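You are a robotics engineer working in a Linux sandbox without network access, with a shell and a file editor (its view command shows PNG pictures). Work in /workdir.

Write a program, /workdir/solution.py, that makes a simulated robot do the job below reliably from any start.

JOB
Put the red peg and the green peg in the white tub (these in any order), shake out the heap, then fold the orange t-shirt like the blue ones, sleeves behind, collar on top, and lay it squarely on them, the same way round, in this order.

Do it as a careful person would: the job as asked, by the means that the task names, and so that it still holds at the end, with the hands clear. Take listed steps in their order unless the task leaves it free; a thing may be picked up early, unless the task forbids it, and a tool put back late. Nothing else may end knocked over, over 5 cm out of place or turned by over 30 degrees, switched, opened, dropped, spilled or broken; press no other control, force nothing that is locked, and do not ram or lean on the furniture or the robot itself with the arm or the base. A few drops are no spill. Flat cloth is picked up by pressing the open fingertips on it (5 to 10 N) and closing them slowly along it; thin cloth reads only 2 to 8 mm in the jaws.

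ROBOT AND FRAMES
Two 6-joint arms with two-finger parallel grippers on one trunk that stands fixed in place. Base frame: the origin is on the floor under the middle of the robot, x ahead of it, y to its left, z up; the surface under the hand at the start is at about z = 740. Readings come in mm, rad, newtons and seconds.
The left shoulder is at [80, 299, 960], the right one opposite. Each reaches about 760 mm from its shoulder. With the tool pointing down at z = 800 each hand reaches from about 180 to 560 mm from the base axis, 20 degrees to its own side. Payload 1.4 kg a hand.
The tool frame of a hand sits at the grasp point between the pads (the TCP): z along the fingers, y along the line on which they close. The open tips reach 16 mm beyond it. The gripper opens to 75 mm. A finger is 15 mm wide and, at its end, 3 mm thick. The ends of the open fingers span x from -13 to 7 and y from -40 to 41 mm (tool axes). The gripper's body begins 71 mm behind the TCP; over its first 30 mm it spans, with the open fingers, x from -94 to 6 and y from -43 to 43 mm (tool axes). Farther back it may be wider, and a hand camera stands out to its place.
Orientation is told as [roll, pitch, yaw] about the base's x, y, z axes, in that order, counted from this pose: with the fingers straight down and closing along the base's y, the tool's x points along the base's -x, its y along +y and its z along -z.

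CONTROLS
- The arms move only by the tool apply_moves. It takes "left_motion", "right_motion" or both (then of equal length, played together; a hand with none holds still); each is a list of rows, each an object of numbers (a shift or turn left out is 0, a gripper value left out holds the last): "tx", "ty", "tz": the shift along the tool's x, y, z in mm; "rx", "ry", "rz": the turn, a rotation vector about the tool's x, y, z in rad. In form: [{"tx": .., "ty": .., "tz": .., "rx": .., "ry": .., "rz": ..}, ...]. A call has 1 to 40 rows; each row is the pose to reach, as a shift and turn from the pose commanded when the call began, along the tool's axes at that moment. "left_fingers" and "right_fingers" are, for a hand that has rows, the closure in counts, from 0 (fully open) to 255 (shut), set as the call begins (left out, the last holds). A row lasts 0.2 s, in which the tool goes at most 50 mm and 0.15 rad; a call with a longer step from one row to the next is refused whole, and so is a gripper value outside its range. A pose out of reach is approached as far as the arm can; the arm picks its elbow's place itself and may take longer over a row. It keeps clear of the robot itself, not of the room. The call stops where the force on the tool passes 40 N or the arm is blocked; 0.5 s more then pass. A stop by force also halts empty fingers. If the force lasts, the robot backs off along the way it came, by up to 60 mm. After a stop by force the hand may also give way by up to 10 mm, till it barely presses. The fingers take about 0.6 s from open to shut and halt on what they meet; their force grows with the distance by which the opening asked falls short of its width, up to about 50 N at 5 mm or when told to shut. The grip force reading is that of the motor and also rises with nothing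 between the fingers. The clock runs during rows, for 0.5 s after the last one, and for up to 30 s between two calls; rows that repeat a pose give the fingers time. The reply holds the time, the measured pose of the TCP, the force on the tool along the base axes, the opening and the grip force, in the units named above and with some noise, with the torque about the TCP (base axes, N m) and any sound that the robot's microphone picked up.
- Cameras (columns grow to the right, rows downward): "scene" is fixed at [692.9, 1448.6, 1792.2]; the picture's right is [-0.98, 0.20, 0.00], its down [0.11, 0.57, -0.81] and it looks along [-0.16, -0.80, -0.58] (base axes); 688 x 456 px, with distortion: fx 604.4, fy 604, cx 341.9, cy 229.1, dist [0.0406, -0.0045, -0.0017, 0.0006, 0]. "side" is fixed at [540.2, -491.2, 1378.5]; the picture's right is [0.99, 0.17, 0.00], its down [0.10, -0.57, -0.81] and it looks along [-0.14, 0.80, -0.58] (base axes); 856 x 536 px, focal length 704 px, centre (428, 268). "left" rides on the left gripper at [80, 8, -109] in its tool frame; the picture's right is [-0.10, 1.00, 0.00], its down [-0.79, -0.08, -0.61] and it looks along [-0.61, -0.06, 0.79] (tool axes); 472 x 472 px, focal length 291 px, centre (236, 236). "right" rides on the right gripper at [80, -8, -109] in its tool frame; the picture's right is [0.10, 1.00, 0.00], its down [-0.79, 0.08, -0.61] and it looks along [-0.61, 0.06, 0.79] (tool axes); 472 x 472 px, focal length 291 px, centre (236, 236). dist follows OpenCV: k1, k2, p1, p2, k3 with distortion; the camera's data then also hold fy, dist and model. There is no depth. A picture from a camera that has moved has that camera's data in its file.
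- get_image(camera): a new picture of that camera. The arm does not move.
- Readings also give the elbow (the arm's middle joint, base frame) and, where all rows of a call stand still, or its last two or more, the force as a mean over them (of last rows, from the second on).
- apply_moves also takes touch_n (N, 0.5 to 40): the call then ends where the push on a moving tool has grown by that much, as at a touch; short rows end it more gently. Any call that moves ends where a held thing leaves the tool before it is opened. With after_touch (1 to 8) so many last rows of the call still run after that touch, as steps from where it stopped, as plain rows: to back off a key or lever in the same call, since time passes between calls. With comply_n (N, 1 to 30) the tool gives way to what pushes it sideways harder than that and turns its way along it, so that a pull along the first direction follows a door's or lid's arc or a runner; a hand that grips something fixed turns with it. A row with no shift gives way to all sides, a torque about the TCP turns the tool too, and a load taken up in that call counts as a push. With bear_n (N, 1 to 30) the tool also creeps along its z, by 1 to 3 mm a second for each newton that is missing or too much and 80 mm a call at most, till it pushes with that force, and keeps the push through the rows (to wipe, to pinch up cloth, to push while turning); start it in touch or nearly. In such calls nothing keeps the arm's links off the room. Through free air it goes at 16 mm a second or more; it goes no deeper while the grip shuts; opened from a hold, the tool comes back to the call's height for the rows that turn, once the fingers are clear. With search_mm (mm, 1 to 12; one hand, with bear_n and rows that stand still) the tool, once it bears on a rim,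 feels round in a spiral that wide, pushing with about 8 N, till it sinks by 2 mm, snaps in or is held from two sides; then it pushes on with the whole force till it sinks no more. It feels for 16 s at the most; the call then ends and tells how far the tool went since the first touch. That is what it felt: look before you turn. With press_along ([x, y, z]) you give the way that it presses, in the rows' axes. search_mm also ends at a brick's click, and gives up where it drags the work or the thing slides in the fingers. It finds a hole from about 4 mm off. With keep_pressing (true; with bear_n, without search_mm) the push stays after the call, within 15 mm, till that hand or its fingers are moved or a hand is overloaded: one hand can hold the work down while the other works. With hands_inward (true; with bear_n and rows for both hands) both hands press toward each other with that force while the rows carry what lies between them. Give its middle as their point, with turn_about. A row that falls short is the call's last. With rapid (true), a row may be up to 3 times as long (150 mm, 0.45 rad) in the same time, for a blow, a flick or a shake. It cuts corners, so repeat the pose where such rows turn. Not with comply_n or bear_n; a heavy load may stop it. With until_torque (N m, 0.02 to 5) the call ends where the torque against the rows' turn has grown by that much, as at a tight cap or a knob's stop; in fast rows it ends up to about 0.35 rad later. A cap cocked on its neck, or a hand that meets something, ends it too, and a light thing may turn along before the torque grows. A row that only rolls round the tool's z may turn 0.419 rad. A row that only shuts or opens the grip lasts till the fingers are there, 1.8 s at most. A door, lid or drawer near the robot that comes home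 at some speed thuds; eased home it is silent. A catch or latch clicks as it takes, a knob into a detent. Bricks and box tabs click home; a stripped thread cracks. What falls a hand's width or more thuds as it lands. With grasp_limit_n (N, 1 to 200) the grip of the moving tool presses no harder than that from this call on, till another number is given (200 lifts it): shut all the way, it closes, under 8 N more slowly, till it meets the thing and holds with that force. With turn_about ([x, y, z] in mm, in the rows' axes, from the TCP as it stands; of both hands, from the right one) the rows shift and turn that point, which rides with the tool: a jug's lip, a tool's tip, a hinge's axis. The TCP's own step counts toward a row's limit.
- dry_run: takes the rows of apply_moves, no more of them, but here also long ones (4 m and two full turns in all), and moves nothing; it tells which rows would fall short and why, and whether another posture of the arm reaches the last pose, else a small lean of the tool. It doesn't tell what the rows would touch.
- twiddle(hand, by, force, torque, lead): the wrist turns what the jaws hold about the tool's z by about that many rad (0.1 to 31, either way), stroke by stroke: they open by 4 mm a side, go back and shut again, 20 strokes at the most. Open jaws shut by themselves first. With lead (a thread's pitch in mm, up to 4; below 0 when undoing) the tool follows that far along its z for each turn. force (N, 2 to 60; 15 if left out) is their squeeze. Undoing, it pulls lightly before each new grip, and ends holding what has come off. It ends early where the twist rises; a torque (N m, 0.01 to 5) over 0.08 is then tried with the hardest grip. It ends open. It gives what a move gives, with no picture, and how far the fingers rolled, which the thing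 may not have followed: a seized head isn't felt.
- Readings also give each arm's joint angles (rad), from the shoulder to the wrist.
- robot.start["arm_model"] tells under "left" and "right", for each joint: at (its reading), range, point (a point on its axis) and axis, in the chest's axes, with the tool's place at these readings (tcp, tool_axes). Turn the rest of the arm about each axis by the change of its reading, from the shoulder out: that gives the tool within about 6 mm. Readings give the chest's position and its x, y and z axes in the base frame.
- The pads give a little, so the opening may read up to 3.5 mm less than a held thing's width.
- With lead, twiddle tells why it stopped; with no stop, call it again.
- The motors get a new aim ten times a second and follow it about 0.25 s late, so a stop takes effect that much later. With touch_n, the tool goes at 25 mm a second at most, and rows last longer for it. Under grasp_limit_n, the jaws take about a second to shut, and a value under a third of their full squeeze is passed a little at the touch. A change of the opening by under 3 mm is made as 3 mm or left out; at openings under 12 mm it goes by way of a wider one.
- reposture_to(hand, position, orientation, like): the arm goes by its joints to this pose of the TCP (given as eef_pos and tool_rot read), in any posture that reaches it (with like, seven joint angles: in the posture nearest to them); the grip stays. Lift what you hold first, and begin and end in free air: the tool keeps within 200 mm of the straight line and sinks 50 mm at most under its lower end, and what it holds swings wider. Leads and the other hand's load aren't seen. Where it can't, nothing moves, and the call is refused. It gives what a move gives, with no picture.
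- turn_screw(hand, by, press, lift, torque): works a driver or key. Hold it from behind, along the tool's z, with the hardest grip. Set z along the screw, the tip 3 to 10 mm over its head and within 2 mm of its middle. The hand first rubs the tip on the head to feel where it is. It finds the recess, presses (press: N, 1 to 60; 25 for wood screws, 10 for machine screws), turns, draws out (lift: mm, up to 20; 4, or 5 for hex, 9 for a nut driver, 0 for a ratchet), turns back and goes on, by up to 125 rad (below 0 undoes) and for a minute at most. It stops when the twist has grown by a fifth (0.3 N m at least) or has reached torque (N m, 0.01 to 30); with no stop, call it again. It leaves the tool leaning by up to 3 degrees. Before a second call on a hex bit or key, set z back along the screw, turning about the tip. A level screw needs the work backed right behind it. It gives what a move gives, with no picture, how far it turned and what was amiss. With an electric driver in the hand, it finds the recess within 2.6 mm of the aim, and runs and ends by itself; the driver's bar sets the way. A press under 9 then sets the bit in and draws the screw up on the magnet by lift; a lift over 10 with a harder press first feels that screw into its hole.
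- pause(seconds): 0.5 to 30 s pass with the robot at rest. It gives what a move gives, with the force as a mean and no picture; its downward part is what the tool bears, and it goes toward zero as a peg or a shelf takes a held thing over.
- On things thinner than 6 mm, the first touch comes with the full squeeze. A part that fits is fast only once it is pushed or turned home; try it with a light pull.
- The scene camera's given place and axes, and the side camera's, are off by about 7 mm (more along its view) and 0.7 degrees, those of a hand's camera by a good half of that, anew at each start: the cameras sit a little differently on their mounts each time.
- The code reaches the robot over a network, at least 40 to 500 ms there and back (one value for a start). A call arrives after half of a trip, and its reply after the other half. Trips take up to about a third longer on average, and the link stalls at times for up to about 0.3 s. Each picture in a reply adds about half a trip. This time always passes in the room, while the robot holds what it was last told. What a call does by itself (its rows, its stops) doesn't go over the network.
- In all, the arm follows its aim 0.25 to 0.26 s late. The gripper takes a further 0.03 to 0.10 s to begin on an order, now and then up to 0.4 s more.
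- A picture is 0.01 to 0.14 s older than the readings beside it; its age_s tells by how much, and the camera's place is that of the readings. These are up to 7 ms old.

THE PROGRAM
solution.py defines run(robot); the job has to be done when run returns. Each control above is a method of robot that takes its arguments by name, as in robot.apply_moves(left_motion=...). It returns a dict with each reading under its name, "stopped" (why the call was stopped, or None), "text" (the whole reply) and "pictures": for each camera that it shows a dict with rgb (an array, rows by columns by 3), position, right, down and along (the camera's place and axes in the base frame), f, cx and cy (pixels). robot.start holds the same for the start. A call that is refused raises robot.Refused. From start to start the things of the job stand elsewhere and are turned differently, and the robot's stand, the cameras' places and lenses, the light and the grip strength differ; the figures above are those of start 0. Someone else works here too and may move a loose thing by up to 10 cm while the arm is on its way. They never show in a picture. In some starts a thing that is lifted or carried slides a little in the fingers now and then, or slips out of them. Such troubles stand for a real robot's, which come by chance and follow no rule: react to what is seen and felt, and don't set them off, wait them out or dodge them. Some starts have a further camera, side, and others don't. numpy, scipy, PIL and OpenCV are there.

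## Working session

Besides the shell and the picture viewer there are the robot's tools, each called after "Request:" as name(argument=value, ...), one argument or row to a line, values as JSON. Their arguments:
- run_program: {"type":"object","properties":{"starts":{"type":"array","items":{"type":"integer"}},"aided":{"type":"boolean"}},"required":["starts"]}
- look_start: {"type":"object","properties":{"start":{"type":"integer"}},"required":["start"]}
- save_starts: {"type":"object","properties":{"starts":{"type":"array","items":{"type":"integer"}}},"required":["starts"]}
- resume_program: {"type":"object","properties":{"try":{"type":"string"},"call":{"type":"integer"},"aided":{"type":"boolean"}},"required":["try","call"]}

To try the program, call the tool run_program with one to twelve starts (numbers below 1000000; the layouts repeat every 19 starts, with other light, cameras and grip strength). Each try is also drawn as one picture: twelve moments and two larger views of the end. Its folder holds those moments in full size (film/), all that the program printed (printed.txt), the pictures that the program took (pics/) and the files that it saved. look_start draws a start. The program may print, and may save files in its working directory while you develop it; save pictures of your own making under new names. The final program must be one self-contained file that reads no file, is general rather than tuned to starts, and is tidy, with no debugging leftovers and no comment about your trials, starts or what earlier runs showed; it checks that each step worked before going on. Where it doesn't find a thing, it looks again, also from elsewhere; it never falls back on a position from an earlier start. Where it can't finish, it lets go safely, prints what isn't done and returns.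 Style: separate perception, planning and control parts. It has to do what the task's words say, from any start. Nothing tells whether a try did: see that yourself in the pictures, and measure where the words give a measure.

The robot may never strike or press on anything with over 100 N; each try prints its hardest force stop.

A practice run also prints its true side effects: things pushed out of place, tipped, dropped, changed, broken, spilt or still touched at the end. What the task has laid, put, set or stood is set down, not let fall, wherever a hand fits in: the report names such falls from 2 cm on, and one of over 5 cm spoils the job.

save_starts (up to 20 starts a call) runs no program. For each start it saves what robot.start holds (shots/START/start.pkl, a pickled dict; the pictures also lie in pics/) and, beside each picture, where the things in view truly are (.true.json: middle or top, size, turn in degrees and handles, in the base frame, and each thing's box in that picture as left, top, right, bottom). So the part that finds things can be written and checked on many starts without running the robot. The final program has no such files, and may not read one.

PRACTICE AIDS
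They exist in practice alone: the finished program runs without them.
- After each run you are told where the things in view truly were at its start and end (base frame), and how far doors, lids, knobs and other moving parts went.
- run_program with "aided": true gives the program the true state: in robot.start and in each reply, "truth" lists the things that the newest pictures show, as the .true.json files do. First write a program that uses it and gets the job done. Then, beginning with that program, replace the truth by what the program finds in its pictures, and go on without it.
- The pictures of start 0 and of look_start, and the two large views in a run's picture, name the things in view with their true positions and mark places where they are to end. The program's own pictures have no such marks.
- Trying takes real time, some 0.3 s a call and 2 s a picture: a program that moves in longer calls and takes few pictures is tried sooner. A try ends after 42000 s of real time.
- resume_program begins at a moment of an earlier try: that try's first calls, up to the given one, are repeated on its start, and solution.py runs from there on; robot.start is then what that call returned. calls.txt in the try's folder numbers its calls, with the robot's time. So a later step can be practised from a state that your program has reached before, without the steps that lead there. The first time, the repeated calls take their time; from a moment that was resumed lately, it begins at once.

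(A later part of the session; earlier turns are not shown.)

```bash
cd /workdir && cat src/r_rig.py src/s_job.py; cat dev/spy.py dev/e14.py dev/e5.py dev/build.sh
```

```text
# ---------------------------------------------------------------- control: the robot
CALL_ROWS = 40
JOINT_STIFFNESS = vec(80e3, 80e3, 80e3, 10e3, 10e3, 10e3)
JOINT_STICKING = vec(0.0035, 0.009, 0.008, 0.006, 0.007, 0.006)
JOINT_BIAS = vec(0.0, 0.004, -0.002, 0.0, 0.0, 0.0)


class Rig:
    """Plays paths and takes pictures, keeping track of what each arm was last told."""

    def __init__(self, robot):
        self.robot = robot
        self.reading = robot.start
        self.models = {hand: ArmModel(hand) for hand in HANDS}
        self.lead = {hand: np.zeros(6) for hand in HANDS}
        self.aim, self.told, self.things, self.unsure = {}, {}, {}, set()
        self.lose_track(HANDS)

    def joints(self, hand):
        return np.delete(self.reading[f"{hand}_joint angles"], 2)

    def tip(self, hand):
        return self.models[hand].pose(self.joints(hand))[0]

    def aimed_tip(self, hand):
        return self.models[hand].pose(self.aim[hand])[0]

    def jaw(self, hand):
        return heading_of(self.models[hand].pose(self.aim[hand])[1][:, 1])

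    def width(self, hand):
        return self.reading[f"{hand}_width"]

    def force(self, hand):
        return vec(*self.reading[f"{hand}_force"])

    def path(self):
        return Path(self.models, self.aim)

    def reaches(self, hand, goal):
        return any(len(postures(self.models[hand], goal, flip, self.things.values())[0]) for flip in (0, np.pi))

    def try_plan(self, goals, holding=False):
        return plan(self.models, self.aim, goals, holding, tuple(self.things.values()))

    def plan(self, goals, holding=False):
        steps, _ = self.try_plan(goals, holding)
        if steps is None:
            raise Trouble("a place is out of reach")
        return steps

    def orders(self, hand, path, first):
        """The joint angles to ask for in one call: ahead of the path by what friction and its forces take."""
        rows, lead = path.rows[hand], self.lead[hand]
        orders = [self.told[hand]]
        for index in range(first + 1, min(first + 1 + CALL_ROWS, len(rows))):
            lead[:] = np.clip(lead + 2 * (rows[index] - rows[index - 1]), -JOINT_STICKING, JOINT_STICKING)
            give = self.models[hand].slopes(rows[index]) @ path.force(hand, index) / JOINT_STIFFNESS
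            order = np.clip(rows[index] + lead + JOINT_BIAS + give, JOINT_LOW + 0.018, JOINT_HIGH - 0.018)
            excess = max(row_load(hand, np.array([orders[-1], order])) / 3, 1)
            orders.append(orders[-1] + (order - orders[-1]) / excess)
        return np.array(orders)

    def send(self, orders, openings, options):
        """Makes one call. Returns the row that fell a little short and so ended it, if any did."""
        call = {f"{hand}_fingers": round(255 * (1 - min(mm / FULL_OPENING, 1))) for hand, mm in openings.items()}
        for hand, q in orders.items():
            tcp, axes = forward(hand, q)
            steps = np.c_[(tcp[1:] - tcp[0]) @ axes[0], rotvec_of(axes[0].T @ axes[1:])]
            call[f"{hand}_motion"] = [dict(zip(("tx", "ty", "tz", "rx", "ry", "rz"), row)) for row in steps.tolist()]
            if row_load(hand, q) > 1:
                call["rapid"] = True
        try:
            self.reading = self.robot.apply_moves(**call, **options)
        except self.robot.Refused as refusal:
            raise Trouble(f"a move was refused: {refusal}") from refusal
        shortfalls = re.findall(r"\(row (\d+):.*?short by ([\d.]+) mm", self.reading["text"])
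        if self.reading["stopped"] or any(float(mm) > 30 for _, mm in shortfalls):
            self.lose_track(orders)
            raise Trouble(self.reading["stopped"] or "a move fell short")
        return min((int(row) for row, _ in shortfalls), default=None)

    def play(self, path, openings=None, **options):
        """Plays a path, setting the openings (mm) as it begins."""
        openings = openings or {}
        hands = [hand for hand, rows in path.rows.items() if hand in openings or np.ptp(rows, axis=0).max() > 1e-6]
        done = 0
        while hands and done < len(path.rows["left"]) - 1:
            orders = {hand: self.orders(hand, path, done) for hand in hands}
            short_row = self.send(orders, openings, options)
            done += short_row or len(orders[hands[0]]) - 1
            for hand in hands:
                self.aim[hand], self.told[hand] = path.rows[hand][done], orders[hand][-1]
            self.check_arrival(hands, 110)
            if short_row:
                self.lose_track(hands)

    def check_arrival(self, hands, within):
        if any(np.linalg.norm(self.tip(hand) - self.aimed_tip(hand)) > within for hand in hands):
            self.lose_track(hands)
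            raise Trouble("a hand did not get to its place")

    def lose_track(self, hands):
        for hand in hands:
            self.aim[hand] = self.told[hand] = self.joints(hand)
        self.unsure.update(hands)

    def settle(self, hands=HANDS):
        """In free air, gives an arm its aim anew as an absolute pose where a stop has left it in doubt."""
        for hand in sorted(self.unsure.intersection(hands)):
            tcp, axes = forward(hand, self.told[hand])
            angles = Rotation.from_matrix(axes @ TOOL_DOWN).as_euler("xyz")
            try:
                self.reading = self.robot.reposture_to(hand=hand, position=tcp.tolist(), orientation=angles.tolist(),
                                                       like=np.insert(self.told[hand], 2, 0).tolist())
            except self.robot.Refused:
                self.lose_track([hand])
            else:
                self.unsure.discard(hand)
                self.check_arrival([hand], 0 if self.reading["stopped"] else 30)

    def travel(self, steps, openings=None, speed=QUICK):
        self.play(self.path().travel(steps, speed), openings)
        self.settle(steps)

    def moved(self, hand, q, shift):
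        """A posture like q, with the fingertips shifted."""
        tip, axes = self.models[hand].pose(q)
        exact = self.models[hand].joints(tip + shift, axes)
        return exact[None] if joint_room(exact) > 0.02 else self.path().bent(hand, q[None], tip + shift)

    def shifted(self, shifts):
        return {hand: self.moved(hand, self.aim[hand], shift) for hand, shift in shifts.items()}

    def backed_off(self, steps, height):
        """The first of the postures, raised: along leaning fingers, or in another way where that leaves no room."""
        def room(choice):
            both = {**self.aim, **{hand: q[0] for hand, q in zip(steps, choice)}}
            gaps = [room_gap(hand, both[hand]) for hand in steps] + [true_gap(self.models, both["left"], both["right"])]
            return np.minimum(gaps, 3).sum()

        choices = []
        for hand, q in steps.items():
            back = UP - self.models[hand].pose(q[0])[1][:, 2]
            ways = back / max(back[2], 1), UP, vec(0.25, 0, 1), vec(-0.25, 0, 1), vec(0, 0.3 * SIDE[hand], 1)
            choices.append([self.moved(hand, q[0], way * height) for way in ways])
        return dict(zip(steps, max(itertools.product(*choices), key=room)))

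    def grip(self, openings, rows=1, newtons=0.0, **options):
        self.play(self.path().press(openings, newtons, rows), openings, **options)

    def look(self, camera):
        picture = self.robot.get_image(camera=camera)["pictures"][camera]
        if camera not in HANDS:
            view = View(camera, picture)
        else:
            view = self.models[camera].view(picture, self.joints(camera))
            if self.models[camera].hidden is not None:
                view.hidden = self.models[camera].hidden_at(self.width(camera))
        for hand in HANDS:
            if hand != camera:
                view.hide(*hull_spheres(hand, self.joints(hand) + self.models[hand].offsets))
        return view


# ---------------------------------------------------------------- control: looking around, and the pegs
OVERVIEW = vec(0.8, -0.44, 1.48, 1.4, 1.9, -1.9)
OVERHEAD = vec(0.14, 0.68, 1.08, 1.31, 2.04, -1.41)
CALIBRATION_POSTURES = np.array([[0.35, 0.24, 1.44, 1.46, 1.57, 0.0], [0.54, -0.02, 2.19, 0.57, 1.72, 0.34],
                                 [0.23, 0.02, 1.25, 1.48, 1.28, 0.46], [0.39, 0.06, 1.17, 1.44, 1.47, -0.19],
                                 [0.4, 0.39, 1.28, 1.47, 1.57, -1.17], [0.55, -0.1, 1.37, 1.42, 1.75, -0.71],
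                                 OVERVIEW])
OPEN = {hand: FULL_OPENING for hand in HANDS}


class Lookout:
    """Moves the hand cameras to where they see."""

    def __init__(self, rig):
        self.rig, self.first_views = rig, []

    def calibrate(self):
        rig, views = self.rig, self.first_views
        views += [rig.models[hand].view(rig.robot.start["pictures"][hand], rig.joints(hand)) for hand in HANDS]
        for postures_seen in (CALIBRATION_POSTURES, CALIBRATION_POSTURES - vec(0.15, 0, 0, 0, 0, 0)):
            for q in postures_seen:
                rig.play(rig.path().travel({hand: [q] for hand in HANDS}).wait(1), OPEN)
                rig.settle()
                views += [rig.look(hand) for hand in HANDS]
            if Calibration(rig.models, views).run() > 0.8:
                break

    def overview(self, openings=None):
        self.rig.travel({hand: [OVERVIEW] for hand in HANDS}, openings)
        return [self.rig.look(hand) for hand in HANDS]

    def look_at(self, hand, place, distance):
        offset = CAMERA_PLACE[hand] + distance * vec(-0.29, 0, 0.957) - TIP
        goal = Goal(over(place, 0), natural_jaw(hand, place), 1.5, offset=offset)
        self.rig.travel(self.rig.plan({hand: [goal]}))
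        return self.rig.look(hand)

    def look_down(self, hand, place):
        """Pictures from straight above a place, with the fingers shut and open so that they hide nothing in both."""
        rig = self.rig
        shift = place - rig.models[hand].camera_pose(OVERHEAD)[0][:2]
        rig.travel({hand: rig.moved(hand, OVERHEAD, vec(*shift, 0))}, {hand: 0})
        shut = rig.look(hand)
        rig.grip({hand: FULL_OPENING})
        return [shut, rig.look(hand)]

    def search(self, finder, what, hand, distance, hint=None):
        """Looks from one place after another until a finder's thing shows, and shows again from straight above.

        Returns the thing and that last view."""
        def guesses():
            if hint is not None:
                yield hint
            for views in (lambda: self.first_views, lambda: self.overview(), lambda: [self.rig.look("scene")]):
                found = finder(views())
                if found is not None:
                    yield found.middle
            yield from (vec(x, y * SIDE[hand]) for x in (480, 380) for y in (380, 240, 480, 100))

        for place in guesses():
            for _ in range(2):
                view = self.look_at(hand, place, distance)
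                found = finder([view])
                if found is None or np.linalg.norm(found.middle - place) < 70:
                    break
                place = found.middle
            if found is not None:
                return found, view
        raise Trouble(f"the {what} was not found")


class PegWork:
    """Sets the pegs down side by side in the tub."""

    HAND = "left"
    HOVER_Z, GRASP_Z = TABLE_Z + 85, TABLE_Z + 4
    OPENING, SLOT = 42.0, 14.0

    def __init__(self, rig, lookout):
        self.rig, self.lookout = rig, lookout
        self.tub, self.carrying = None, False

    def stow(self, colours):
        """Goes on until all the pegs are seen in the tub."""
        trouble = Trouble("a peg does not stay in the tub")
        for _ in range(10):
            try:
                if self.advance(colours):
                    return
            except Trouble as mishap:
                trouble = mishap
                self.recover()
        raise trouble

    def advance(self, colours):
        """Looks into the tub and fetches a peg that is missing there. Returns whether none was."""
        tub, view = self.lookout.search(find_tub, "tub", self.HAND, 330, self.tub)
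        self.tub = tub.middle
        self.rig.things["tub"] = (self.tub, TUB_RADIUS + 20)
        seen = {colour: find_peg([view], colour) for colour in colours}
        inside = {colour: peg for colour, peg in seen.items() if peg and np.linalg.norm(peg.middle - self.tub) < TUB_RADIUS - 8}
        missing = [colour for colour in colours if colour not in inside]
        if missing and not self.carrying:
            colour = missing[0]
            finder = functools.partial(find_peg, colour=colour)
            self.pick(colour, seen[colour] or self.lookout.search(finder, f"{colour} peg", self.HAND, 330)[0])
        if missing:
            self.place(next(iter(inside.values()), None))
        return not missing

    def holds(self):
        return 6 < self.rig.width(self.HAND) < 32

    def recover(self):
        """Takes the hand up; it keeps a peg that it still carries."""
        rig, hand = self.rig, self.HAND
        self.carrying = self.carrying and self.holds()
        with contextlib.suppress(Trouble):
            rise = rig.shifted({hand: max(self.HOVER_Z - rig.tip(hand)[2], 5) * UP})
            rig.play(rig.path().through(rise, GENTLE))
            rig.settle()
            if not self.carrying:
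                rig.grip({hand: self.OPENING}, grasp_limit_n=200)

    def pick(self, colour, peg):
        rig, hand = self.rig, self.HAND
        for _ in range(4):
            jaw = peg.heading + np.pi / 2
            steps = rig.plan({hand: [Goal((*peg.middle, z), jaw, 0.6, sway=0.17) for z in (self.HOVER_Z, self.GRASP_Z)]})
            rig.travel(steps, {hand: self.OPENING})
            before, peg = peg, find_peg([rig.look(hand)], colour)
            if peg is None:
                raise Trouble(f"the {colour} peg is no longer there")
            if np.linalg.norm(peg.middle - before.middle) < 8 and abs(np.sin(peg.heading - before.heading)) < 0.2:
                break
        down = rig.path().bent(hand, steps[hand][1:], vec(*peg.middle, self.GRASP_Z))
        rig.play(rig.path().through({hand: down}, GENTLE))
        self.level_with(self.GRASP_Z)
        rig.grip({hand: 0}, rows=5, grasp_limit_n=20)
        self.carrying = self.holds()
        if not self.carrying:
            rig.grip({hand: self.OPENING})
            raise Trouble(f"the {colour} peg was missed")
        rig.play(rig.path().through(rig.shifted({hand: 80 * UP}), STEADY))

    def place(self, neighbour):
        rig, hand = self.rig, self.HAND
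        jaw = natural_jaw(hand, self.tub)
        if neighbour is not None:
            jaw = neighbour.heading + np.pi / 2
            jaw += np.pi * (toward(jaw) @ (neighbour.middle - self.tub) > 0)
        self.tub = self.lookout.search(find_tub, "tub", hand, 300, self.tub)[0].middle
        slot = self.tub + self.SLOT * toward(jaw)
        rest = self.GRASP_Z + TUB_FLOOR
        steps = rig.plan({hand: [Goal((*slot, z), jaw, 0.6, sway=0.17) for z in (self.HOVER_Z, rest)]})
        rig.play(rig.path().travel(steps, STEADY).wait(1).through(part_of(steps, 1), GENTLE))
        if not self.holds():
            raise Trouble("the peg has left the fingers")
        self.level_with(rest)
        self.carrying = False
        rig.grip({hand: rig.width(hand) + 12}, grasp_limit_n=200)
        rig.play(rig.path().through(part_of(steps, 0, 1), GENTLE))

    def level_with(self, z):
        """Makes up for the soft joints where they have left the fingertips too high."""
        high = self.rig.tip(self.HAND)[2] - z
        if high > 2:
            self.rig.play(self.rig.path().through(self.rig.shifted({self.HAND: -min(high, 7) * UP}), GENTLE))


TUNE=dict(twist=0.35,end=94,roll=0.55,land=134,press=8.5,throw=2,tilt=0.75,rounds=11,width=174,pleat=40,mid=234,bite=56,rise=130,inset=26)
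FILM=True
def angles(rig,st,g):
    def ang(h,q,jaw):
        ax=rig.models[h].pose(q)[1];s=np.sign(ax[:2,1]@toward(jaw));ax=ax*(s,s,1)
        return '%.0f/%.0f/%.0f'%(np.degrees(wrap(heading_of(ax[:,1])-jaw)),np.degrees(np.arctan2(-ax[2,0],-ax[2,2])),np.degrees(np.arcsin(ax[2,1])))
    return ' '.join(h[0]+' '+' '.join(ang(h,st[h][i],g[h][i].jaw) for i in (0,3,4,8)) for h in HANDS)
def fmt(x):
    if isinstance(x,Box): return 'Box(%s %s %d over %.0f fill %.2f)'%(x.origin.round(),x.size.round(),np.degrees(wrap(x.collar_heading)),x.overhang,x.filled)
    if isinstance(x,Layout): return 'Lay(%s %d m%.2f)'%(x.origin.round(),np.degrees(wrap(x.angle)),x.misfit)
    if isinstance(x,Frame): return 'Frame(%s %d)'%(x.origin.round(),np.degrees(wrap(x.angle)))
    if isinstance(x,Cloth): return 'Cloth(%d%s)'%(x.area/100,'' if x.print_place is None else ' sun')
    if isinstance(x,Spot): return 'Spot(%s %d)'%(x.middle.round(),np.degrees(wrap(x.heading)))
    if isinstance(x,Spread): return 'Spread(%d y%d %s)'%(x.span,x.centre,[round(v) for v in x.leads.values()])
    if isinstance(x,(list,tuple)): return '['+' '.join(map(fmt,x))+']'
    if isinstance(x,dict): return '{'+','.join(k[0] for k in x)+'}'
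    if isinstance(x,float): return '%.1f'%x
    return str(x)[:30]
def spy(tap):
    def wrapm(cls,name,after=None,quiet=False):
        fn=getattr(cls,name)
        def w(self,*a,**k):
            rig=self.rig
            if not quiet: tap.note(name,*map(fmt,a))
            try: r=fn(self,*a,**k)
            except Trouble as t:
                if not getattr(t,'noted',0): tap.note('TROUBLE',name,t,rig.width('left'),rig.width('right')); t.noted=1
                raise
            if after: after(self,r,*a)
            return r
        setattr(cls,name,w)
    def tagged(cls,name,tag):
        fn=getattr(cls,name)
        def w(self,*a,**k):
            tap.keep('tag',tag); return fn(self,*a,**k)
        setattr(cls,name,w)
    def pinched(self,r,steps,*a):
        o=[];rig=self.rig
        for h,q in steps.items():
            p,ax=rig.models[h].pose(q[0]); o.append((h[0],p[:2].round().astype(int).tolist(),'jaw',round(np.degrees(heading_of(ax[:,1]))),'w',rig.width(h)))
            tap.keep('pinch',(h,p,ax[:,1],cnt[0]))
        tap.note('  pinched',*o)
    cnt=[0]; sv=ShirtWork.survey
    def survey(self,*a):
        cnt[0]+=1; tap.keep('tag','s%d'%cnt[0]); c=sv(self,*a); tap.keep('tag','x%d'%cnt[0])
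        tap.note('S%d'%cnt[0],fmt(c)); return c
    ShirtWork.survey=survey
    for n in ('shake_out','lay_again','lay','tuck_sides','stack','put_down'): wrapm(ShirtWork,n)
    tagged(ShirtWork,'locate_pile','pile'); tagged(ShirtWork,'inspect','end')
    wrapm(ShirtWork,'locate_pile',lambda s,r:tap.note('Box(%s %s %d)'%(s.pile.middle.round(),s.pile.size.round(),np.degrees(wrap(s.pile.collar_heading)))),True)
    def ended(s,r):
        o=['%s%.2f'%(k[0],v) for k,v in r.items()]
        for t in tap.truth or []:
            if 'orange' in t['name']:
                C=s.pile.local(np.array(t['corners'])[:,:2]);K=s.pile.local(np.array(t['own_corners']+[t['neck']])[:,:2])
                o.append('| u %.0f %.0f f %.0f %.0f top %.0f open %.2f cuffs %.0f hem %.0f neck %.0f'%(C[:,0].max(),C[:,0].min(),-min(C[:,1].min(),K[4,1]),-C[:,1].max(),t['top_z']-782,t['lies_open'],K[2,0]-K[3,0],K[0,0]-K[1,0],K[4,0]))
        tap.note('END',*o); print(*o)
    wrapm(ShirtWork,'inspect',ended,True)
    wrapm(Lookout,'calibrate',lambda s,r:keep_models(tap,s.rig),True)
    def filmed(name):
        fn=getattr(ShirtWork,name)
        def w(self,*a,**k):
            rig=self.rig
            def play(*a,**k):
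                Rig.play(rig,*a,**k); rig.look('side' if 'side' in tap.start['pictures'] or tap.start['clock']>1 else 'scene')
            rig.play=play
            try: return fn(self,*a,**k)
            finally: del rig.play
        setattr(ShirtWork,name,w)
    if FILM: filmed('stack')
    wrapm(ClothHands,'pinch',pinched,True); wrapm(PegWork,'advance',None,True); wrapm(ShirtWork,'survey',None,True)
_run=run
ALLOWED_FLAWS=(0,0,0)
TUNE.update(rounds=14)
SETS=[dict(twist=0.4,roll=0.4),dict(twist=0.7,roll=0.2),dict(twist=0.7,roll=0.45),dict(twist=0.4,roll=0.15)]
def run(robot):
    tap=Tap(robot); spy(tap); tap.note(TUNE); k=itertools.count(start_no()); fold=ShirtWork.fold
    def varied(self):
        s=SETS[next(k)%len(SETS)]; TUNE.update(s); tap.note('SET',*s.values()); print(*s.values(),end=': '); return fold(self)
    ShirtWork.fold=varied
    try: _run(tap)
    except Exception:
        tap.note(traceback.format_exc()[-700:]); print('EXC')
_run=run
ALLOWED_FLAWS=(1.0,)
def run(robot):
    tap=Tap(robot); spy(tap); tap.note(TUNE)
    try: _run(tap)
    except Exception:
        tap.note(traceback.format_exc()[-700:]); print('EXC')
#!/bin/sh
cd /workdir; cat src/*.py dev/tap.py "$@" > solution.py; python3 -m py_compile solution.py
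```

```bash
cd /workdir && cat dev/tap.py dev/t47.py dev/t48.py dev/v7.py dev/v4.py dev/t51.py dev/sum.py; ls runs | tail -14; df -h . | tail -1
```

```text
import pickle, time as _time, traceback, os
class Tap:
    """dev only: logs every call"""
    def __init__(s, robot):
        s._r=robot; s.start=robot.start; s.Refused=robot.Refused; s.f=open('log2.pkl','wb'); s.t=open('notes.txt','w'); s.n=0; s.clock=robot.start['clock']; s.t0=_time.time(); s.truth=robot.start.get('truth')
        s.put('start',{},robot.start)
    def put(s,name,kw,r):
        r=dict(r); r['pictures']={c:{k:v for k,v in p.items() if k!='rgb'} for c,p in (r.get('pictures') or {}).items()}
        pickle.dump((name,kw,r,_time.time()-s.t0,_time.process_time()),s.f); s.f.flush()
    def note(s,*a):
        with np.printoptions(precision=2,suppress=True,linewidth=200):
            print('[%d %.0fs %.0fm]'%(s.n,s.clock,(_time.time()-s.t0)/60),*a,file=s.t,flush=True)
    def keep(s,tag,obj):
        pickle.dump(('keep',{'tag':tag},{'obj':obj},_time.time()-s.t0,_time.process_time()),s.f); s.f.flush()
    def __getattr__(s,name):
        fn=getattr(s._r,name)
        def call(**kw):
            s.n+=1
            try: r=fn(**kw)
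            except s.Refused as e:
                s.put(name,kw,{'refused':str(e)}); s.note('REFUSED',name,str(e)[:200]); raise
            s.clock=r.get('clock',s.clock); s.truth=r.get('truth') or s.truth
            if r.get('stopped'): s.note('STOP',r['stopped'])
            for line in r['text'].split('\n'):
                if 'short by' in line and name!='dry_run': s.note(line[:250])
            s.put(name,kw,r); return r
        return call
def keep_models(tap,rig): tap.keep('models',{h:dict(m.__dict__) for h,m in rig.models.items()})
def start_no(): return int(os.getcwd().split('start')[-1].split('_')[0])
import sys
__name__='x';exec(open('/workdir/dev/v7.py').read())
def why(cloth,layout):
    if layout.misfit>0.3: return 'M'
    front=cloth.print_place is not None
    if not front: cloth.print_place=layout.place(PRINT_PLACE)
    frame = align(cloth, layout)
    body = PATTERN_POINTS[np.abs(PATTERN_POINTS[:, 0]) < 125]
    top, bottom = cloth.extent(frame, 85 * near_side(frame))
    stray = PATTERN_GRID.read(PATTERN_DEPTH, frame.local(cloth.places)) < -20
    marks = [(-85, 44), (-50, 28), (0, 40), (50, 28), (85, 44)]
    checks = (abs(frame.axes[0, 0]) > 0.7, cloth.covers(frame.place(body)).mean() > 0.88, stray.mean() < 0.04,
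              np.linalg.norm((frame.local(cloth.print_place) - PRINT_PLACE) / (28, 55)) < 1, 365 < bottom - top < 425,
              cloth.covers(frame.place(marks)).all(),cloth.covers(frame.place([(132 * near_side(frame), bottom - 24)])).all())
    return ''.join(c for c,k in zip('abspLch',checks) if not k) or 'OK'
for a in sys.argv[1:]:
  for r in runs(a):
    o=[]
    N=open(r.dir+'/notes.txt').read()
    for ps in states(r,'s')[1:]:
        k=int(ps[0]['tag'][1:]);c=Cloth([r.view(p) for p in ps]);lay=F.fit(c);fr='*'*(c.print_place is not None)
        P=[p for h,p,j,n in r.kept.get('pinch',[]) if n==k];w=why(c,lay)
        o.append(w+fr)
        if w=='OK' and fr: break
        o.append('-'+''.join('NF'[int(p[0]>c.middle[0])] for p in P)+'>')
    print(r.name[:3],r.name[9:],' '.join(o))
import glob,pickle,numpy as np,sys,re
for d in sorted(sum([glob.glob(f'/workdir/runs/{a}_start*') for a in sys.argv[1:]],[])):
    try: f=open(d+'/log2.pkl','rb')
    except: continue
    last={};o=[];n=0
    try:
        while 1:
            name,kw,r,*_=pickle.load(f);n+=name not in('keep','start')
            if r.get('stopped'): o.append(f"@{n} "+re.sub(r'\(the readings.*|; the comm.*','',r['stopped'])[-60:])
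            for t in r.get('truth') or []:
                c=t.get('centre')
                if c is None: continue
                k=t['name']+('top' if 'blue' in t['name'] and c[2]>760 else '')
                if k in last and np.linalg.norm(np.subtract(c,last[k])[:2])>22:
                    if ('peg' in k and 'tub' not in k and c[2]<750) or ('peg' not in k and ('orange' not in k or n<50)): o.append(f"@{n} {k} {np.subtract(c,last[k])}")
                last[k]=c
    except EOFError: pass
    if o: print(d[14:],*o[:4],sep=' | ')
import sys
_m7=__name__;__name__='x';exec(open('/workdir/dev/v4.py').read())
def crop(r,p,pt,mm):
    v=r.view(p);R=int(min(mm*v.focal[0]/np.linalg.norm(pt-v.position),220));u,w=np.clip(v.project(pt).astype(int),R,np.array(v.rgb.shape[1::-1])-R);return v.rgb[max(w-R,0):w+R,max(u-R,0):u+R,::-1]
def true_pile(r):
    for p in r.pics[::-1]:
        for t in p['truth'] or []:
            if 'blue' in t['name'] and t['centre'][2]>760: return t
def endpic(r,p,R=170):
    t=true_pile(r);m=t['centre'];g=Grid((m[0]-R,m[0]+R),(m[1]-R+15,m[1]+R+15),1,790);im=ortho(r,p,g,False)
    f=Frame(vec(*m[:2]),np.radians([v for k,v in t.items() if 'turn' in k or 'yaw' in k][0]));cv2.polylines(im,[g.to_pixels(f.place(np.array([(1,1),(1,-1),(-1,-1),(-1,1)])*(94.5,114.5))).astype(np.int32)],1,(0,255,0),1,cv2.LINE_AA)
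    return im
def strippic(r,ps):
    c=Cloth([r.view(p) for p in ps]);m=(c.outline.max(0)+c.outline.min(0))/2;R=max(150,np.ptp(c.outline,axis=0).max()/2+15)
    return panel(r,ps,Grid((m[0]-R,m[0]+R),(m[1]-R,m[1]+R),R/165,750),False)[0]
if _m7=='__main__':
  ims=[];lab=[]
  for r in runs(sys.argv[1]):
    if sys.argv[2:] and r.name[9:] not in sys.argv[2:] or 'slant ' not in open(r.dir+'/notes.txt').read(): continue
    ps=states(r,'s')[-1];row=[strippic(r,ps)]
    for p in [p for p in r.pics if p['tag']=='x'+ps[0]['tag'][1:]][2:5]:
        t=(vec(*p['state']['right_eef_pos'])+p['state']['left_eef_pos'])/2;t[2]=max(t[2]-110,780);row.append(crop(r,p,t+(t[2]<800)*vec(80,0,0),170))
    e=[p for p in r.pics if p['tag']=='end']
    if e: row.append(endpic(r,e[-1]))
    ims+=(row+[row[0]*0]*5)[:5];lab+=[r.name[9:]]+['']*4
  save(mont(ims,5,280,280,lab))
import sys,os
_mm=__name__;__name__='x';exec(open('/workdir/dev/v3.py').read())
F=FoldedShapes()
def panel(r,ps,g,fit=True):
    c=Cloth([r.view(p) for p in ps]);lay=F.fit(c);k=int(ps[0]['tag'][1:])
    V=[r.view(p) for p in ps[:2]];im=ortho(r,ps[0],g);im2=ortho(r,ps[1],g);m=V[0].sample(~V[0].hidden,g.points)<0.9;im[m]=im2[m]
    if fit and lay.misfit<0.4: 
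        P=lay.place(np.vstack([np.linspace(a,b,12) for a,b in zip(PATTERN,np.roll(PATTERN,-1,0))]));b=lay.beyond(P);P=P-2*np.minimum(b,0)[:,None]*toward(lay.crease.heading)
        cv2.polylines(im,[g.to_pixels(P).astype(np.int32)],True,(0,255,0) if lay.misfit<0.25 else (0,120,0),1,cv2.LINE_AA)
    for h,p,j,n in r.kept.get('pinch',[]):
        if n==k: cv2.line(im,g.to_pixels(p-22*j).astype(int).tolist(),g.to_pixels(p+22*j).astype(int).tolist(),(255,255,0) if h=='left' else (255,0,0),2)
    if c.print_place is not None: cv2.circle(im,g.to_pixels(c.print_place).astype(int).tolist(),3,(255,0,255),-1)
    return im,f'{r.name[9:]} s{k} m{lay.misfit:.2f} a{c.area/100:.0f}'
if _mm=='__main__':
    g=Grid((170,770),(-290,310),2.4,745);ims=[];lab=[];cols=int(os.environ.get("COLS",6))
    for n in sys.argv[2:]:
        r=Run(sys.argv[1]+'_start'+n);S=states(r,'s')[1:]+[]
        for ps in S:
            a,b=panel(r,ps,g);ims.append(a);lab.append(b)
    save(mont(ims,cols,245,245,lab))
import sys
__name__='x';exec(open('/workdir/dev/t43.py').read())
def metrics(c,f):
    u,v=f.local(c.outline).T;U,V=f.local(c.places).T
    W=[(U[abs(V-k)<6].max(),U[abs(V-k)<6].min()) if (abs(V-k)<6).any() else (0,0) for k in (-60,10,85)]
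    b=Box(c,f.collar_heading);_,(a1,a2),_=cv2.minAreaRect(c.outline.astype(np.float32))
    return 'u %4.0f %4.0f f %4.0f %4.0f | W %s | rect %.0fx%.0f fill %.2f | box %s %3.0f over %2.0f | sun %s'%(u.max(),u.min(),-v.min(),-v.max(),' '.join('%.0f/%.0f'%w for w in W),min(a1,a2),max(a1,a2),c.area/a1/a2,b.size.round().astype(int),np.degrees(wrap(b.angle-f.angle)),b.overhang,None if c.print_place is None else f.local(c.print_place).round().astype(int))
if sys.argv[0].endswith('t51.py'):
 for r in [r for a in sys.argv[1:] for r in runs(a)]:
    e=[p for p in r.pics if p['tag']=='end' and p['cam']=='right']
    if e: print(r.name[:3],r.name[9:],metrics(Cloth([r.view(e[-1])],z=795),pile_frame(r)))
import sys,glob,re
for d in sorted(glob.glob(f'/workdir/runs/{sys.argv[1]}_start*'),key=lambda d:int(d.split('start')[-1])):
    if sys.argv[2:] and d.split('start')[-1] not in sys.argv[2:]: continue
    o=[];t=''
    for l in open(d+'/notes.txt'):
        m=re.match(r'\[(\d+) (\d+s \d+m)\] (.*)',l)
        if not m:
            if re.match(r'\S*(Error|Trouble)',l): o.append(l.strip()[-70:])
            continue
        n,t,s=m.groups()
        if re.match(r'\{|red in|green in|lane|  pinched|lay \{|Traceback',s): continue
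        s=re.sub(r'S(\d+) Cloth\((\d+)( sun)?\).*',lambda m:f'S{m[1]}@{n}:{m[2]}{"*" if m[3] else ""}',s)
        s=re.sub(r' Cloth\([^)]*\)','',s);s=re.sub(r'lay_again Lay\(.*\] (-?\d+) m(.*)\)',r'L(\1 \2)',s).replace('shake_out','SH');s=re.sub(r'\.(?=[ \]])','',re.sub(r' +',' ',s)).replace('; the commanded pose is now the measured one','').replace('hand out of reach, approached as far as the arm can','oor')
        o.append(s[:110])
    print(d.split('start')[-1],t,' '.join(o))
033_start57
034_start50
035_start51
035_start59
035_start60
035_start61
035_start62
035_start63
035_start64
035_start65
035_start66
035_start68
035_start69
035_start77
/dev/vda        252G  2.5G   79G   4% /
```

```bash
cd /workdir && cat src/c_view.py src/e_things.py; grep -h "END\|SET" runs/035*/notes.txt | cut -c1-160
```

```text
# ---------------------------------------------------------------- perception: pictures
TABLE_Z = 740.0


def disc(radius):
    return cv2.getStructuringElement(cv2.MORPH_ELLIPSE, (2 * radius + 1, 2 * radius + 1))


def grow(mask, radius):
    return cv2.dilate(mask.astype(np.uint8), disc(radius)) > 0


def shrink(mask, radius):
    return cv2.erode(mask.astype(np.uint8), disc(radius)) > 0


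def blur(image, sigma):
    return cv2.GaussianBlur(image.astype(np.float32), (0, 0), sigma)


def blobs(mask, least=1):
    """The connected parts of a mask, largest first."""
    _, labels, stats, _ = cv2.connectedComponentsWithStats(mask.astype(np.uint8))
    order = np.argsort(-stats[1:, cv2.CC_STAT_AREA])[:12] + 1
    return [labels == i for i in order if stats[i, cv2.CC_STAT_AREA] >= least]


def pixels_of(mask):
    return np.argwhere(mask)[:, ::-1].astype(float)


def log_ratios(rgb):
    return -np.diff(np.log(rgb + 4.0), axis=-1)


class View:
    """A picture with its camera. The rows of axes are the picture's right, down and along."""

    def __init__(self, camera, picture):
        self.camera = camera
        self.rgb = np.asarray(picture["rgb"], np.uint8)
        self.position = np.array(picture["position"], float)
        u, _, vt = np.linalg.svd(np.array([picture[k] for k in ("right", "down", "along")], float))
        self.axes = u @ vt
        self.focal = vec(picture["f"], picture.get("fy", picture["f"]))
        self.centre = vec(picture["cx"], picture["cy"]) - 0.5
        self.dist = None if picture.get("dist") is None else np.array(picture["dist"], float)
        self.hidden, self.cast = np.zeros(self.rgb.shape[:2], bool), np.zeros(2)

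    def project(self, points):
        local = (np.asarray(points) - self.position) @ self.axes.T
        xy = local[..., :2] / np.maximum(local[..., 2:], 1e-3)
        if self.dist is not None:
            k1, k2, p1, p2, k3 = self.dist[:5]
            x, y = np.clip(xy[..., 0], -3, 3), np.clip(xy[..., 1], -3, 3)
            r2 = np.minimum(x * x + y * y, 1.5)
            gain = 1 + r2 * (k1 + r2 * (k2 + r2 * k3))
            xy = np.stack([x * gain + 2 * p1 * x * y + p2 * (r2 + 2 * x * x),
                           y * gain + p1 * (r2 + 2 * y * y) + 2 * p2 * x * y], -1)
        return np.clip(xy * self.focal + self.centre, -1e4, 1e4)

    def local_rays(self, pixels):
        xy = (np.asarray(pixels, float) - self.centre) / self.focal
        if self.dist is not None:
            xy = cv2.undistortPoints(xy.reshape(-1, 1, 2), np.eye(3), self.dist).reshape(xy.shape)
        return np.concatenate([xy, np.ones_like(xy[..., :1])], -1)

    def on_level(self, pixels, z):
        rays = self.local_rays(pixels) @ self.axes
        return self.position + rays * ((z - self.position[2]) / np.minimum(rays[..., 2:], -1e-3))

    def sample(self, image, points):
        """The values of a picture-sized array where a 2-d array of points shows."""
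        uv = self.project(points).astype(np.float32)
        return cv2.remap(image.astype(np.float32), uv[..., 0], uv[..., 1], cv2.INTER_LINEAR)

    def hide(self, centres, radii):
        """Marks as hidden what lies behind some spheres."""
        mask = self.hidden.astype(np.uint8)
        depths = (centres - self.position) @ self.axes[2]
        for pixel, radius, depth in zip(self.project(centres), radii, depths):
            if depth > 2 * radius:
                cv2.circle(mask, pixel.astype(int).tolist(), int(self.focal[0] * radius / depth), 1, -1)
        self.hidden = mask > 0

    def colours(self):
        return Colours(self.rgb, self.cast)


class Colours:
    """Colour classes from log ratios of the channels, less the camera's cast. Dark and overexposed pixels are not clear."""

    def __init__(self, rgb, cast):
        smooth = blur(rgb, 0.8)
        tinted = np.clip((252 - smooth.min(-1, keepdims=True)) / 25, 0, 1)
        rg, gb = np.moveaxis(log_ratios(smooth) - tinted * cast, -1, 0)
        self.rg, self.gb, self.light = rg, gb, smooth.max(-1)
        lit = self.light > 28
        self.red = (rg > 0.55) & (gb < 0.42 * rg) & lit
        self.orange = (rg > np.interp(smooth[..., 1], (100, 170), (0.41, 0.28))) & (gb > 0.3 * rg) & lit
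        self.yellow = (gb > 0.25 + np.maximum(rg, 0)) & (rg > -0.09) & (self.light > 60)
        self.clear = (self.light > 25) & ~((smooth[..., 0] > 240) & (rg > 0.08))
        self.green = ndimage.binary_propagation((rg < -0.3) & (gb > 0.46) & lit, mask=(rg < -0.25) & (gb > 0.33) & lit)
        self.blue = (rg < -0.16) & (gb < -0.12) & (self.light > 15)
        self.wood = (rg > 0.05) & (rg < 0.33) & (gb > 0.11) & (gb < 0.48) & (self.light > 45)
        self.grey = (np.abs(rg) < 0.14) & (np.abs(gb) < 0.14)


# ---------------------------------------------------------------- perception: pegs and tub
TUB_RADIUS, TUB_HEIGHT, TUB_FLOOR = 60.0, 45.0, 4.0


def find_peg(views, colour):
    """The middle and heading of a peg, from the picture that shows it nearest."""
    found = []
    for view in views:
        for hull in whole_things(view, getattr(view.colours(), colour), TABLE_Z + 9, (600, 4500)):
            m = cv2.moments(hull)
            heading = np.arctan2(2 * m["mu11"], m["mu20"] - m["mu02"]) / 2
            frame = flat_turn(heading)
            low, high = (hull @ frame).min(0), (hull @ frame).max(0)
            if 55 < high[0] - low[0] < 115 and high[1] - low[1] < 52:
                middle = frame @ (low + high) / 2
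                found.append((np.linalg.norm(view.position - vec(*middle, TABLE_Z)), Spot(middle, heading)))
    return min(found, key=lambda entry: entry[0])[1] if found else None


def find_tub(views):
    """The plain white disc that has table around it, from the picture that shows it best."""
    grid = Grid((200, 780), (-100, 680), 2.0, TABLE_Z + TUB_HEIGHT)
    radius = np.hypot(*np.mgrid[-38:39, -38:39]) * grid.step
    inside, ring = radius < TUB_RADIUS, (radius > TUB_RADIUS) & (radius < TUB_RADIUS + 14)

    def share(mask, kernel):
        return cv2.filter2D(mask, -1, (kernel / kernel.sum()).astype(np.float32), borderType=cv2.BORDER_CONSTANT)

    best, found = 0.0, None
    for view in views:
        colours, free = view.colours(), ~view.hidden
        pegs = grow(colours.red | colours.green, 3)
        pale = colours.grey & (colours.light > 70) & ~pegs
        tint = np.clip(colours.rg, -0.3, 0.06) * ~pegs
        patterned = (np.abs(tint - blur(tint, 3) / (blur(~pegs, 3) + 1e-6)) > 0.03) & ~pegs
        layers = (free, pale, pegs, colours.wood & ~pale, patterned)
        seen, *inner, wood, pattern = (view.sample(mask & free, grid.points) for mask in layers)
        shown = share(seen, inside)
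        white, pegged, pattern = (share(mask, inside) / (shown + 0.02) for mask in (*inner, pattern))
        framed = share(wood, ring) / (share(seen, ring) + 0.02)
        likely = (shown > 0.85) & (white > 0.45) & (white + pegged > 0.75) & (pattern < 0.11) & (framed > 0.6)
        score = (2 * (white + pegged) + framed) * likely
        if score.max() > best:
            _, best, _, pixel = cv2.minMaxLoc(score)
            found = Spot(grid.to_table(pixel), 0.0)
    return found
[53 70s 3m] SET 0.4 0.15
[129 242s 48m] END e1.27 s1.07 o0.91 c0.95 m0.12 f0.62 p0.00 | u 85 -98 f 118 -108 top 45 open 0.29 cuffs 4 hem 64 neck -5
[129 242s 48m] SET 0.4 0.4
[188 380s 72m] END e1.12 s1.24 o0.56 c0.94 m0.84 f0.60 p0.00 | u 98 -105 f 108 -110 top 42 open 0.29 cuffs -110 hem 88 neck 9
[188 380s 72m] SET 0.7 0.2
[52 73s 3m] SET 0.4 0.15
[53 74s 3m] SET 0.4 0.4
[133 264s 48m] END e0.70 s0.61 o0.71 c0.78 m0.42 f0.39 p0.00 | u 82 -113 f 116 -105 top 38 open 0.27 cuffs 84 hem 70 neck -4
[133 264s 48m] SET 0.7 0.2
[195 394s 74m] END e0.73 s0.77 o0.38 c0.80 m1.26 f0.39 p0.00 | u 97 -107 f 110 -119 top 42 open 0.29 cuffs 58 hem 108 neck 17
[195 394s 74m] SET 0.7 0.45
[266 557s 97m] END e0.97 s0.97 o0.51 c0.72 m0.24 f0.39 p0.00 | u 90 -86 f 105 -122 top 41 open 0.28 cuffs 86 hem 87 neck -11
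[52 65s 3m] SET 0.7 0.2
[109 197s 30m] END e0.29 s0.55 o0.32 c0.92 m0.72 f0.37 p0.00 | u 100 -95 f 115 -99 top 38 open 0.29 cuffs 81 hem 60 neck 23
[109 197s 30m] SET 0.7 0.45
[175 341s 63m] END e0.85 s0.98 o0.44 c1.20 m1.32 f0.36 p0.00 | u 115 -92 f 103 -122 top 42 open 0.30 cuffs -14 hem 89 neck 47
[175 341s 63m] SET 0.4 0.15
[237 477s 84m] END e0.69 s1.32 o0.80 c1.07 m0.48 f0.37 p0.00 | u 101 -113 f 114 -100 top 37 open 0.31 cuffs 12 hem 118 neck 21
[53 69s 3m] SET 0.7 0.45
[117 227s 45m] END e0.54 s0.46 o0.38 c0.61 m0.24 f0.39 p0.00 | u 81 -93 f 107 -106 top 40 open 0.27 cuffs 96 hem 68 neck -8
[117 227s 45m] SET 0.4 0.15
[200 427s 77m] END e0.97 s1.26 o0.60 c0.81 m0.72 f0.40 p0.00 | u 98 -106 f 108 -107 top 44 open 0.30 cuffs 26 hem 130 neck 12
[200 427s 77m] SET 0.4 0.4
[251 546s 95m] END e0.94 s0.90 o0.59 c0.80 m0.36 f0.43 p0.00 | u 84 -112 f 109 -110 top 45 open 0.28 cuffs 57 hem 118 neck -24
[52 66s 3m] SET 0.4 0.15
[135 262s 45m] END e0.79 s1.10 o0.45 c0.79 m0.24 f0.79 p0.00 | u 100 -110 f 109 -110 top 40 open 0.29 cuffs 43 hem 111 neck -12
[135 262s 45m] SET 0.4 0.4
[202 419s 71m] END e0.18 s0.22 o0.40 c0.68 m0.12 f0.70 p0.00 | u 90 -90 f 109 -109 top 37 open 0.28 cuffs 101 hem 101 neck -0
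[202 419s 71m] SET 0.7 0.2
[296 639s 99m] END e0.68 s0.95 o0.64 c0.81 m0.48 f0.77 p0.00 | u 104 -109 f 114 -115 top 41 open 0.30 cuffs 28 hem 122 neck -6
[52 65s 3m] SET 0.4 0.4
[124 232s 40m] END e0.50 s0.63 o0.59 c0.95 m0.60 f0.38 p0.00 | u 97 -101 f 115 -105 top 40 open 0.29 cuffs 70 hem 104 neck -3
[124 232s 40m] SET 0.7 0.2
[208 416s 76m] END e0.77 s1.00 o0.30 c1.02 m0.36 f0.35 p0.00 | u 112 -83 f 128 -106 top 47 open 0.30 cuffs 29 hem 25 neck 18
[208 416s 76m] SET 0.7 0.45
[301 624s 104m] END e0.57 s0.71 o0.33 c0.92 m0.18 f0.38 p0.00 | u 97 -97 f 107 -112 top 49 open 0.28 cuffs 47 hem 22 neck -2
[53 78s 3m] SET 0.7 0.2
[102 201s 33m] END e0.41 s0.57 o0.42 c0.67 m0.12 f0.37 p0.00 | u 99 -97 f 120 -104 top 39 open 0.29 cuffs 70 hem 79 neck 7
[102 201s 33m] SET 0.7 0.45
[55 63s 2m] SET 0.7 0.45
[104 174s 27m] END e0.31 s0.30 o0.32 c0.73 m0.42 f0.60 p0.00 | u 88 -84 f 123 -99 top 37 open 0.26 cuffs 89 hem 63 neck -6
[104 174s 27m] SET 0.4 0.15
[192 377s 74m] END e0.91 s1.56 o0.99 c1.17 m0.18 f0.65 p0.00 | u 113 -101 f 117 -102 top 42 open 0.29 cuffs -1 hem 116 neck 13
[192 377s 74m] SET 0.4 0.4
[318 667s 109m] END e0.70 s0.50 o0.72 c0.88 m1.08 f0.52 p0.00 | u 75 -117 f 116 -111 top 43 open 0.29 cuffs 39 hem 82 neck 8
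[52 77s 3m] SET 0.4 0.4
[133 294s 52m] END e0.95 s0.85 o0.61 c0.89 m0.18 f0.38 p0.00 | u 124 -74 f 112 -121 top 51 open 0.30 cuffs 60 hem 144 neck 26
[133 294s 52m] SET 0.7 0.2
[54 67s 3m] SET 0.7 0.2
[103 172s 23m] END e0.39 s0.72 o0.30 c0.80 m1.44 f0.40 p0.00 | u 89 -88 f 116 -109 top 41 open 0.29 cuffs 93 hem 88 neck -33
[103 172s 23m] SET 0.7 0.45
[174 320s 59m] END e0.99 s0.42 o0.33 c0.82 m0.96 f0.42 p0.00 | u 96 -78 f 95 -112 top 52 open 0.25 cuffs 65 hem 85 neck 18
[174 320s 59m] SET 0.4 0.15
[233 452s 79m] END e0.60 s0.60 o0.57 c1.07 m1.08 f0.47 p0.00 | u 103 -84 f 107 -110 top 53 open 0.27 cuffs 44 hem 55 neck -24
[53 71s 3m] SET 0.7 0.2
```

```bash
cd /workdir && cat dev/t43.py; sed -n 1,60p dev/v3.py; cat dev/v1.py dev/v2.py | head -80
```

```text
import sys
__name__='x';exec(open('/workdir/dev/v7.py').read())
def pile_frame(r):
    t=true_pile(r);return Frame(vec(*t['centre'][:2]),np.radians([v for k,v in t.items() if 'turn' in k or 'yaw' in k][0])+np.pi)
def L(f,p): return '%4.0f%5.0f%4.0f'%(*(f.local(vec(*p[:2]))*(1,-1)),p[2]-782)
def tips(r,p): return [r.models[h].pose(np.delete(p['state'][h+'_joint angles'],2))[0] for h in HANDS]
if sys.argv[0].endswith('t43.py'):
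 for r in [r for a in sys.argv[1:] for r in ([Run(a)] if '_' in a else runs(a))]:
    N=open(r.dir+'/notes.txt').read()
    if 'slant ' not in N or true_pile(r) is None: continue
    ps=states(r,'s')[-1];f=pile_frame(r);hd=float(re.findall(r'stack Box.*\] (-?\d+) over',N)[-1]);c=Cloth([r.view(p) for p in ps],z=751);b=Box(c,np.radians(hd));K=keys_of(ps[0])
    print(r.name,'strip hem',b.local(K[:2,:2])[:,0].round(),'sl',b.local(K[2:4,:2])[:,0].round(),'neck',b.local(K[4,:2]).round())
    for p in [p for p in r.pics if p['tag']=='x'+ps[0]['tag'][1:]][3:6:2]:
        K=keys_of(p)
        if K is None: continue
        print(' |'.join(L(f,t) for t in tips(r,p)),'  hem',L(f,K[0]),'|',L(f,K[1]),' sl',f.local(K[2:4,:2])[:,0].round(),' neck',L(f,K[4]))
import sys
_m=__name__;__name__='x';exec(open('/workdir/dev/v1.py').read())
def states(r,pre='laid'):
    out=[];last=None
    for p in r.pics:
        t=p['tag']
        if t and t.startswith(pre) and p['cam'] in HANDS:
            if t!=last: out.append([])
            out[-1].append(p)
        last=t
    return out
def draw(im,g,lay,col=(0,255,0)):
    P=np.vstack([np.linspace(a,b,12) for a,b in zip(PATTERN,np.roll(PATTERN,-1,0))])
    cv2.polylines(im,[g.to_pixels(lay.place(P)).astype(np.int32)],True,col,1,cv2.LINE_AA)
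    for uv,c in ((CUFF,(255,0,0)),(HEM,(255,0,255))):
        for s in (1,-1): cv2.circle(im,g.to_pixels(lay.place(uv*(s,1))).astype(int).tolist(),4,c,-1)
if _m=='__main__':
    t=time.time();F=FoldedShapes();print(time.time()-t);ims=[];lab=[];g=Grid((150,780),(-315,315),1.5,745)
    for n in sys.argv[1:]:
        r=Run(n)
        for ps in states(r):
            c=Cloth([r.view(p) for p in ps]);t=time.time();lay,m=F.fit(c);im=ortho(r,ps[0],g);draw(im,g,lay)
            ims.append(im);lab.append(f'{n[9:]} {ps[0]["tag"]} {m:.2f} {time.time()-t:.2f}s')
    save(mont(ims,5,390,390,lab))
exec(open('/workdir/dev/c1.py').read())
def keys_of(p):
    t=[t for t in (p.get('truth') or []) if 'orange' in t['name']]
    return np.array(t[0]['own_corners']+[t[0]['neck']]) if t else None
def ortho(r,p,g,marks=True):
    v=r.view(p);im=v.sample(v.rgb,g.points)[...,::-1].astype(np.uint8).copy();K=keys_of(p)
    if K is not None and marks:
        for k,n in zip(K,('h','H','s','S','n')):
            q=g.to_pixels(k).astype(int).tolist();cv2.circle(im,q,3,(255,255,255),-1);cv2.putText(im,n,(q[0]+4,q[1]),0,0.5,(255,255,255),1)
    return im
if __name__=='__main__':
    ims=[];lab=[];g=Grid((150,780),(-315,315),1.5,745)
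    for n in sys.argv[1:]:
        r=Run(n);last=None
        for p in r.pics:
            t=p['tag']
            if t and (t=='trail' or t.startswith('laid') and t!=last): ims.append(ortho(r,p,g));lab.append(n[9:]+' '+t)
            last=t
    save(mont(ims,5,390,390,lab))
exec(open('/workdir/dev/v1.py').read().split("if __name__")[0])
def gridded(r,p,g):
    im=ortho(r,p,g)
    for x in range(200,800,50):
        for y in range(-300,301,50):
            q=g.to_pixels((x,y)).astype(int).tolist();cv2.drawMarker(im,q,(255,255,0),0,5)
            if x%100==0 and y==200 or y%100==0 and x==250: cv2.putText(im,f'{x},{y}',q,0,0.4,(255,255,0),1)
    return im
g=Grid((230,690),(-260,270),0.62,745)
r=Run('007_start4');r8=Run('007_start8')
f=lambda r,t,k=0:[p for p in r.pics if p['tag']==t][k]
save(mont([gridded(r,f(r,'close'),g),gridded(r,f(r,'laid diagonal',1),g),gridded(r8,f(r8,'laid sleeves',1),g),gridded(r,f(r,'laid sleeves',1),g)],2))
save(mont([cv2.imread(f(r,t,k)['file']) for t,k in (('hang',0),('held hem',0),('held sleeves',0))]+[cv2.imread(x) for x in sorted(glob.glob('runs/007_start7/pics/*left.png'))[9:15]],3,480,380),'b')
```

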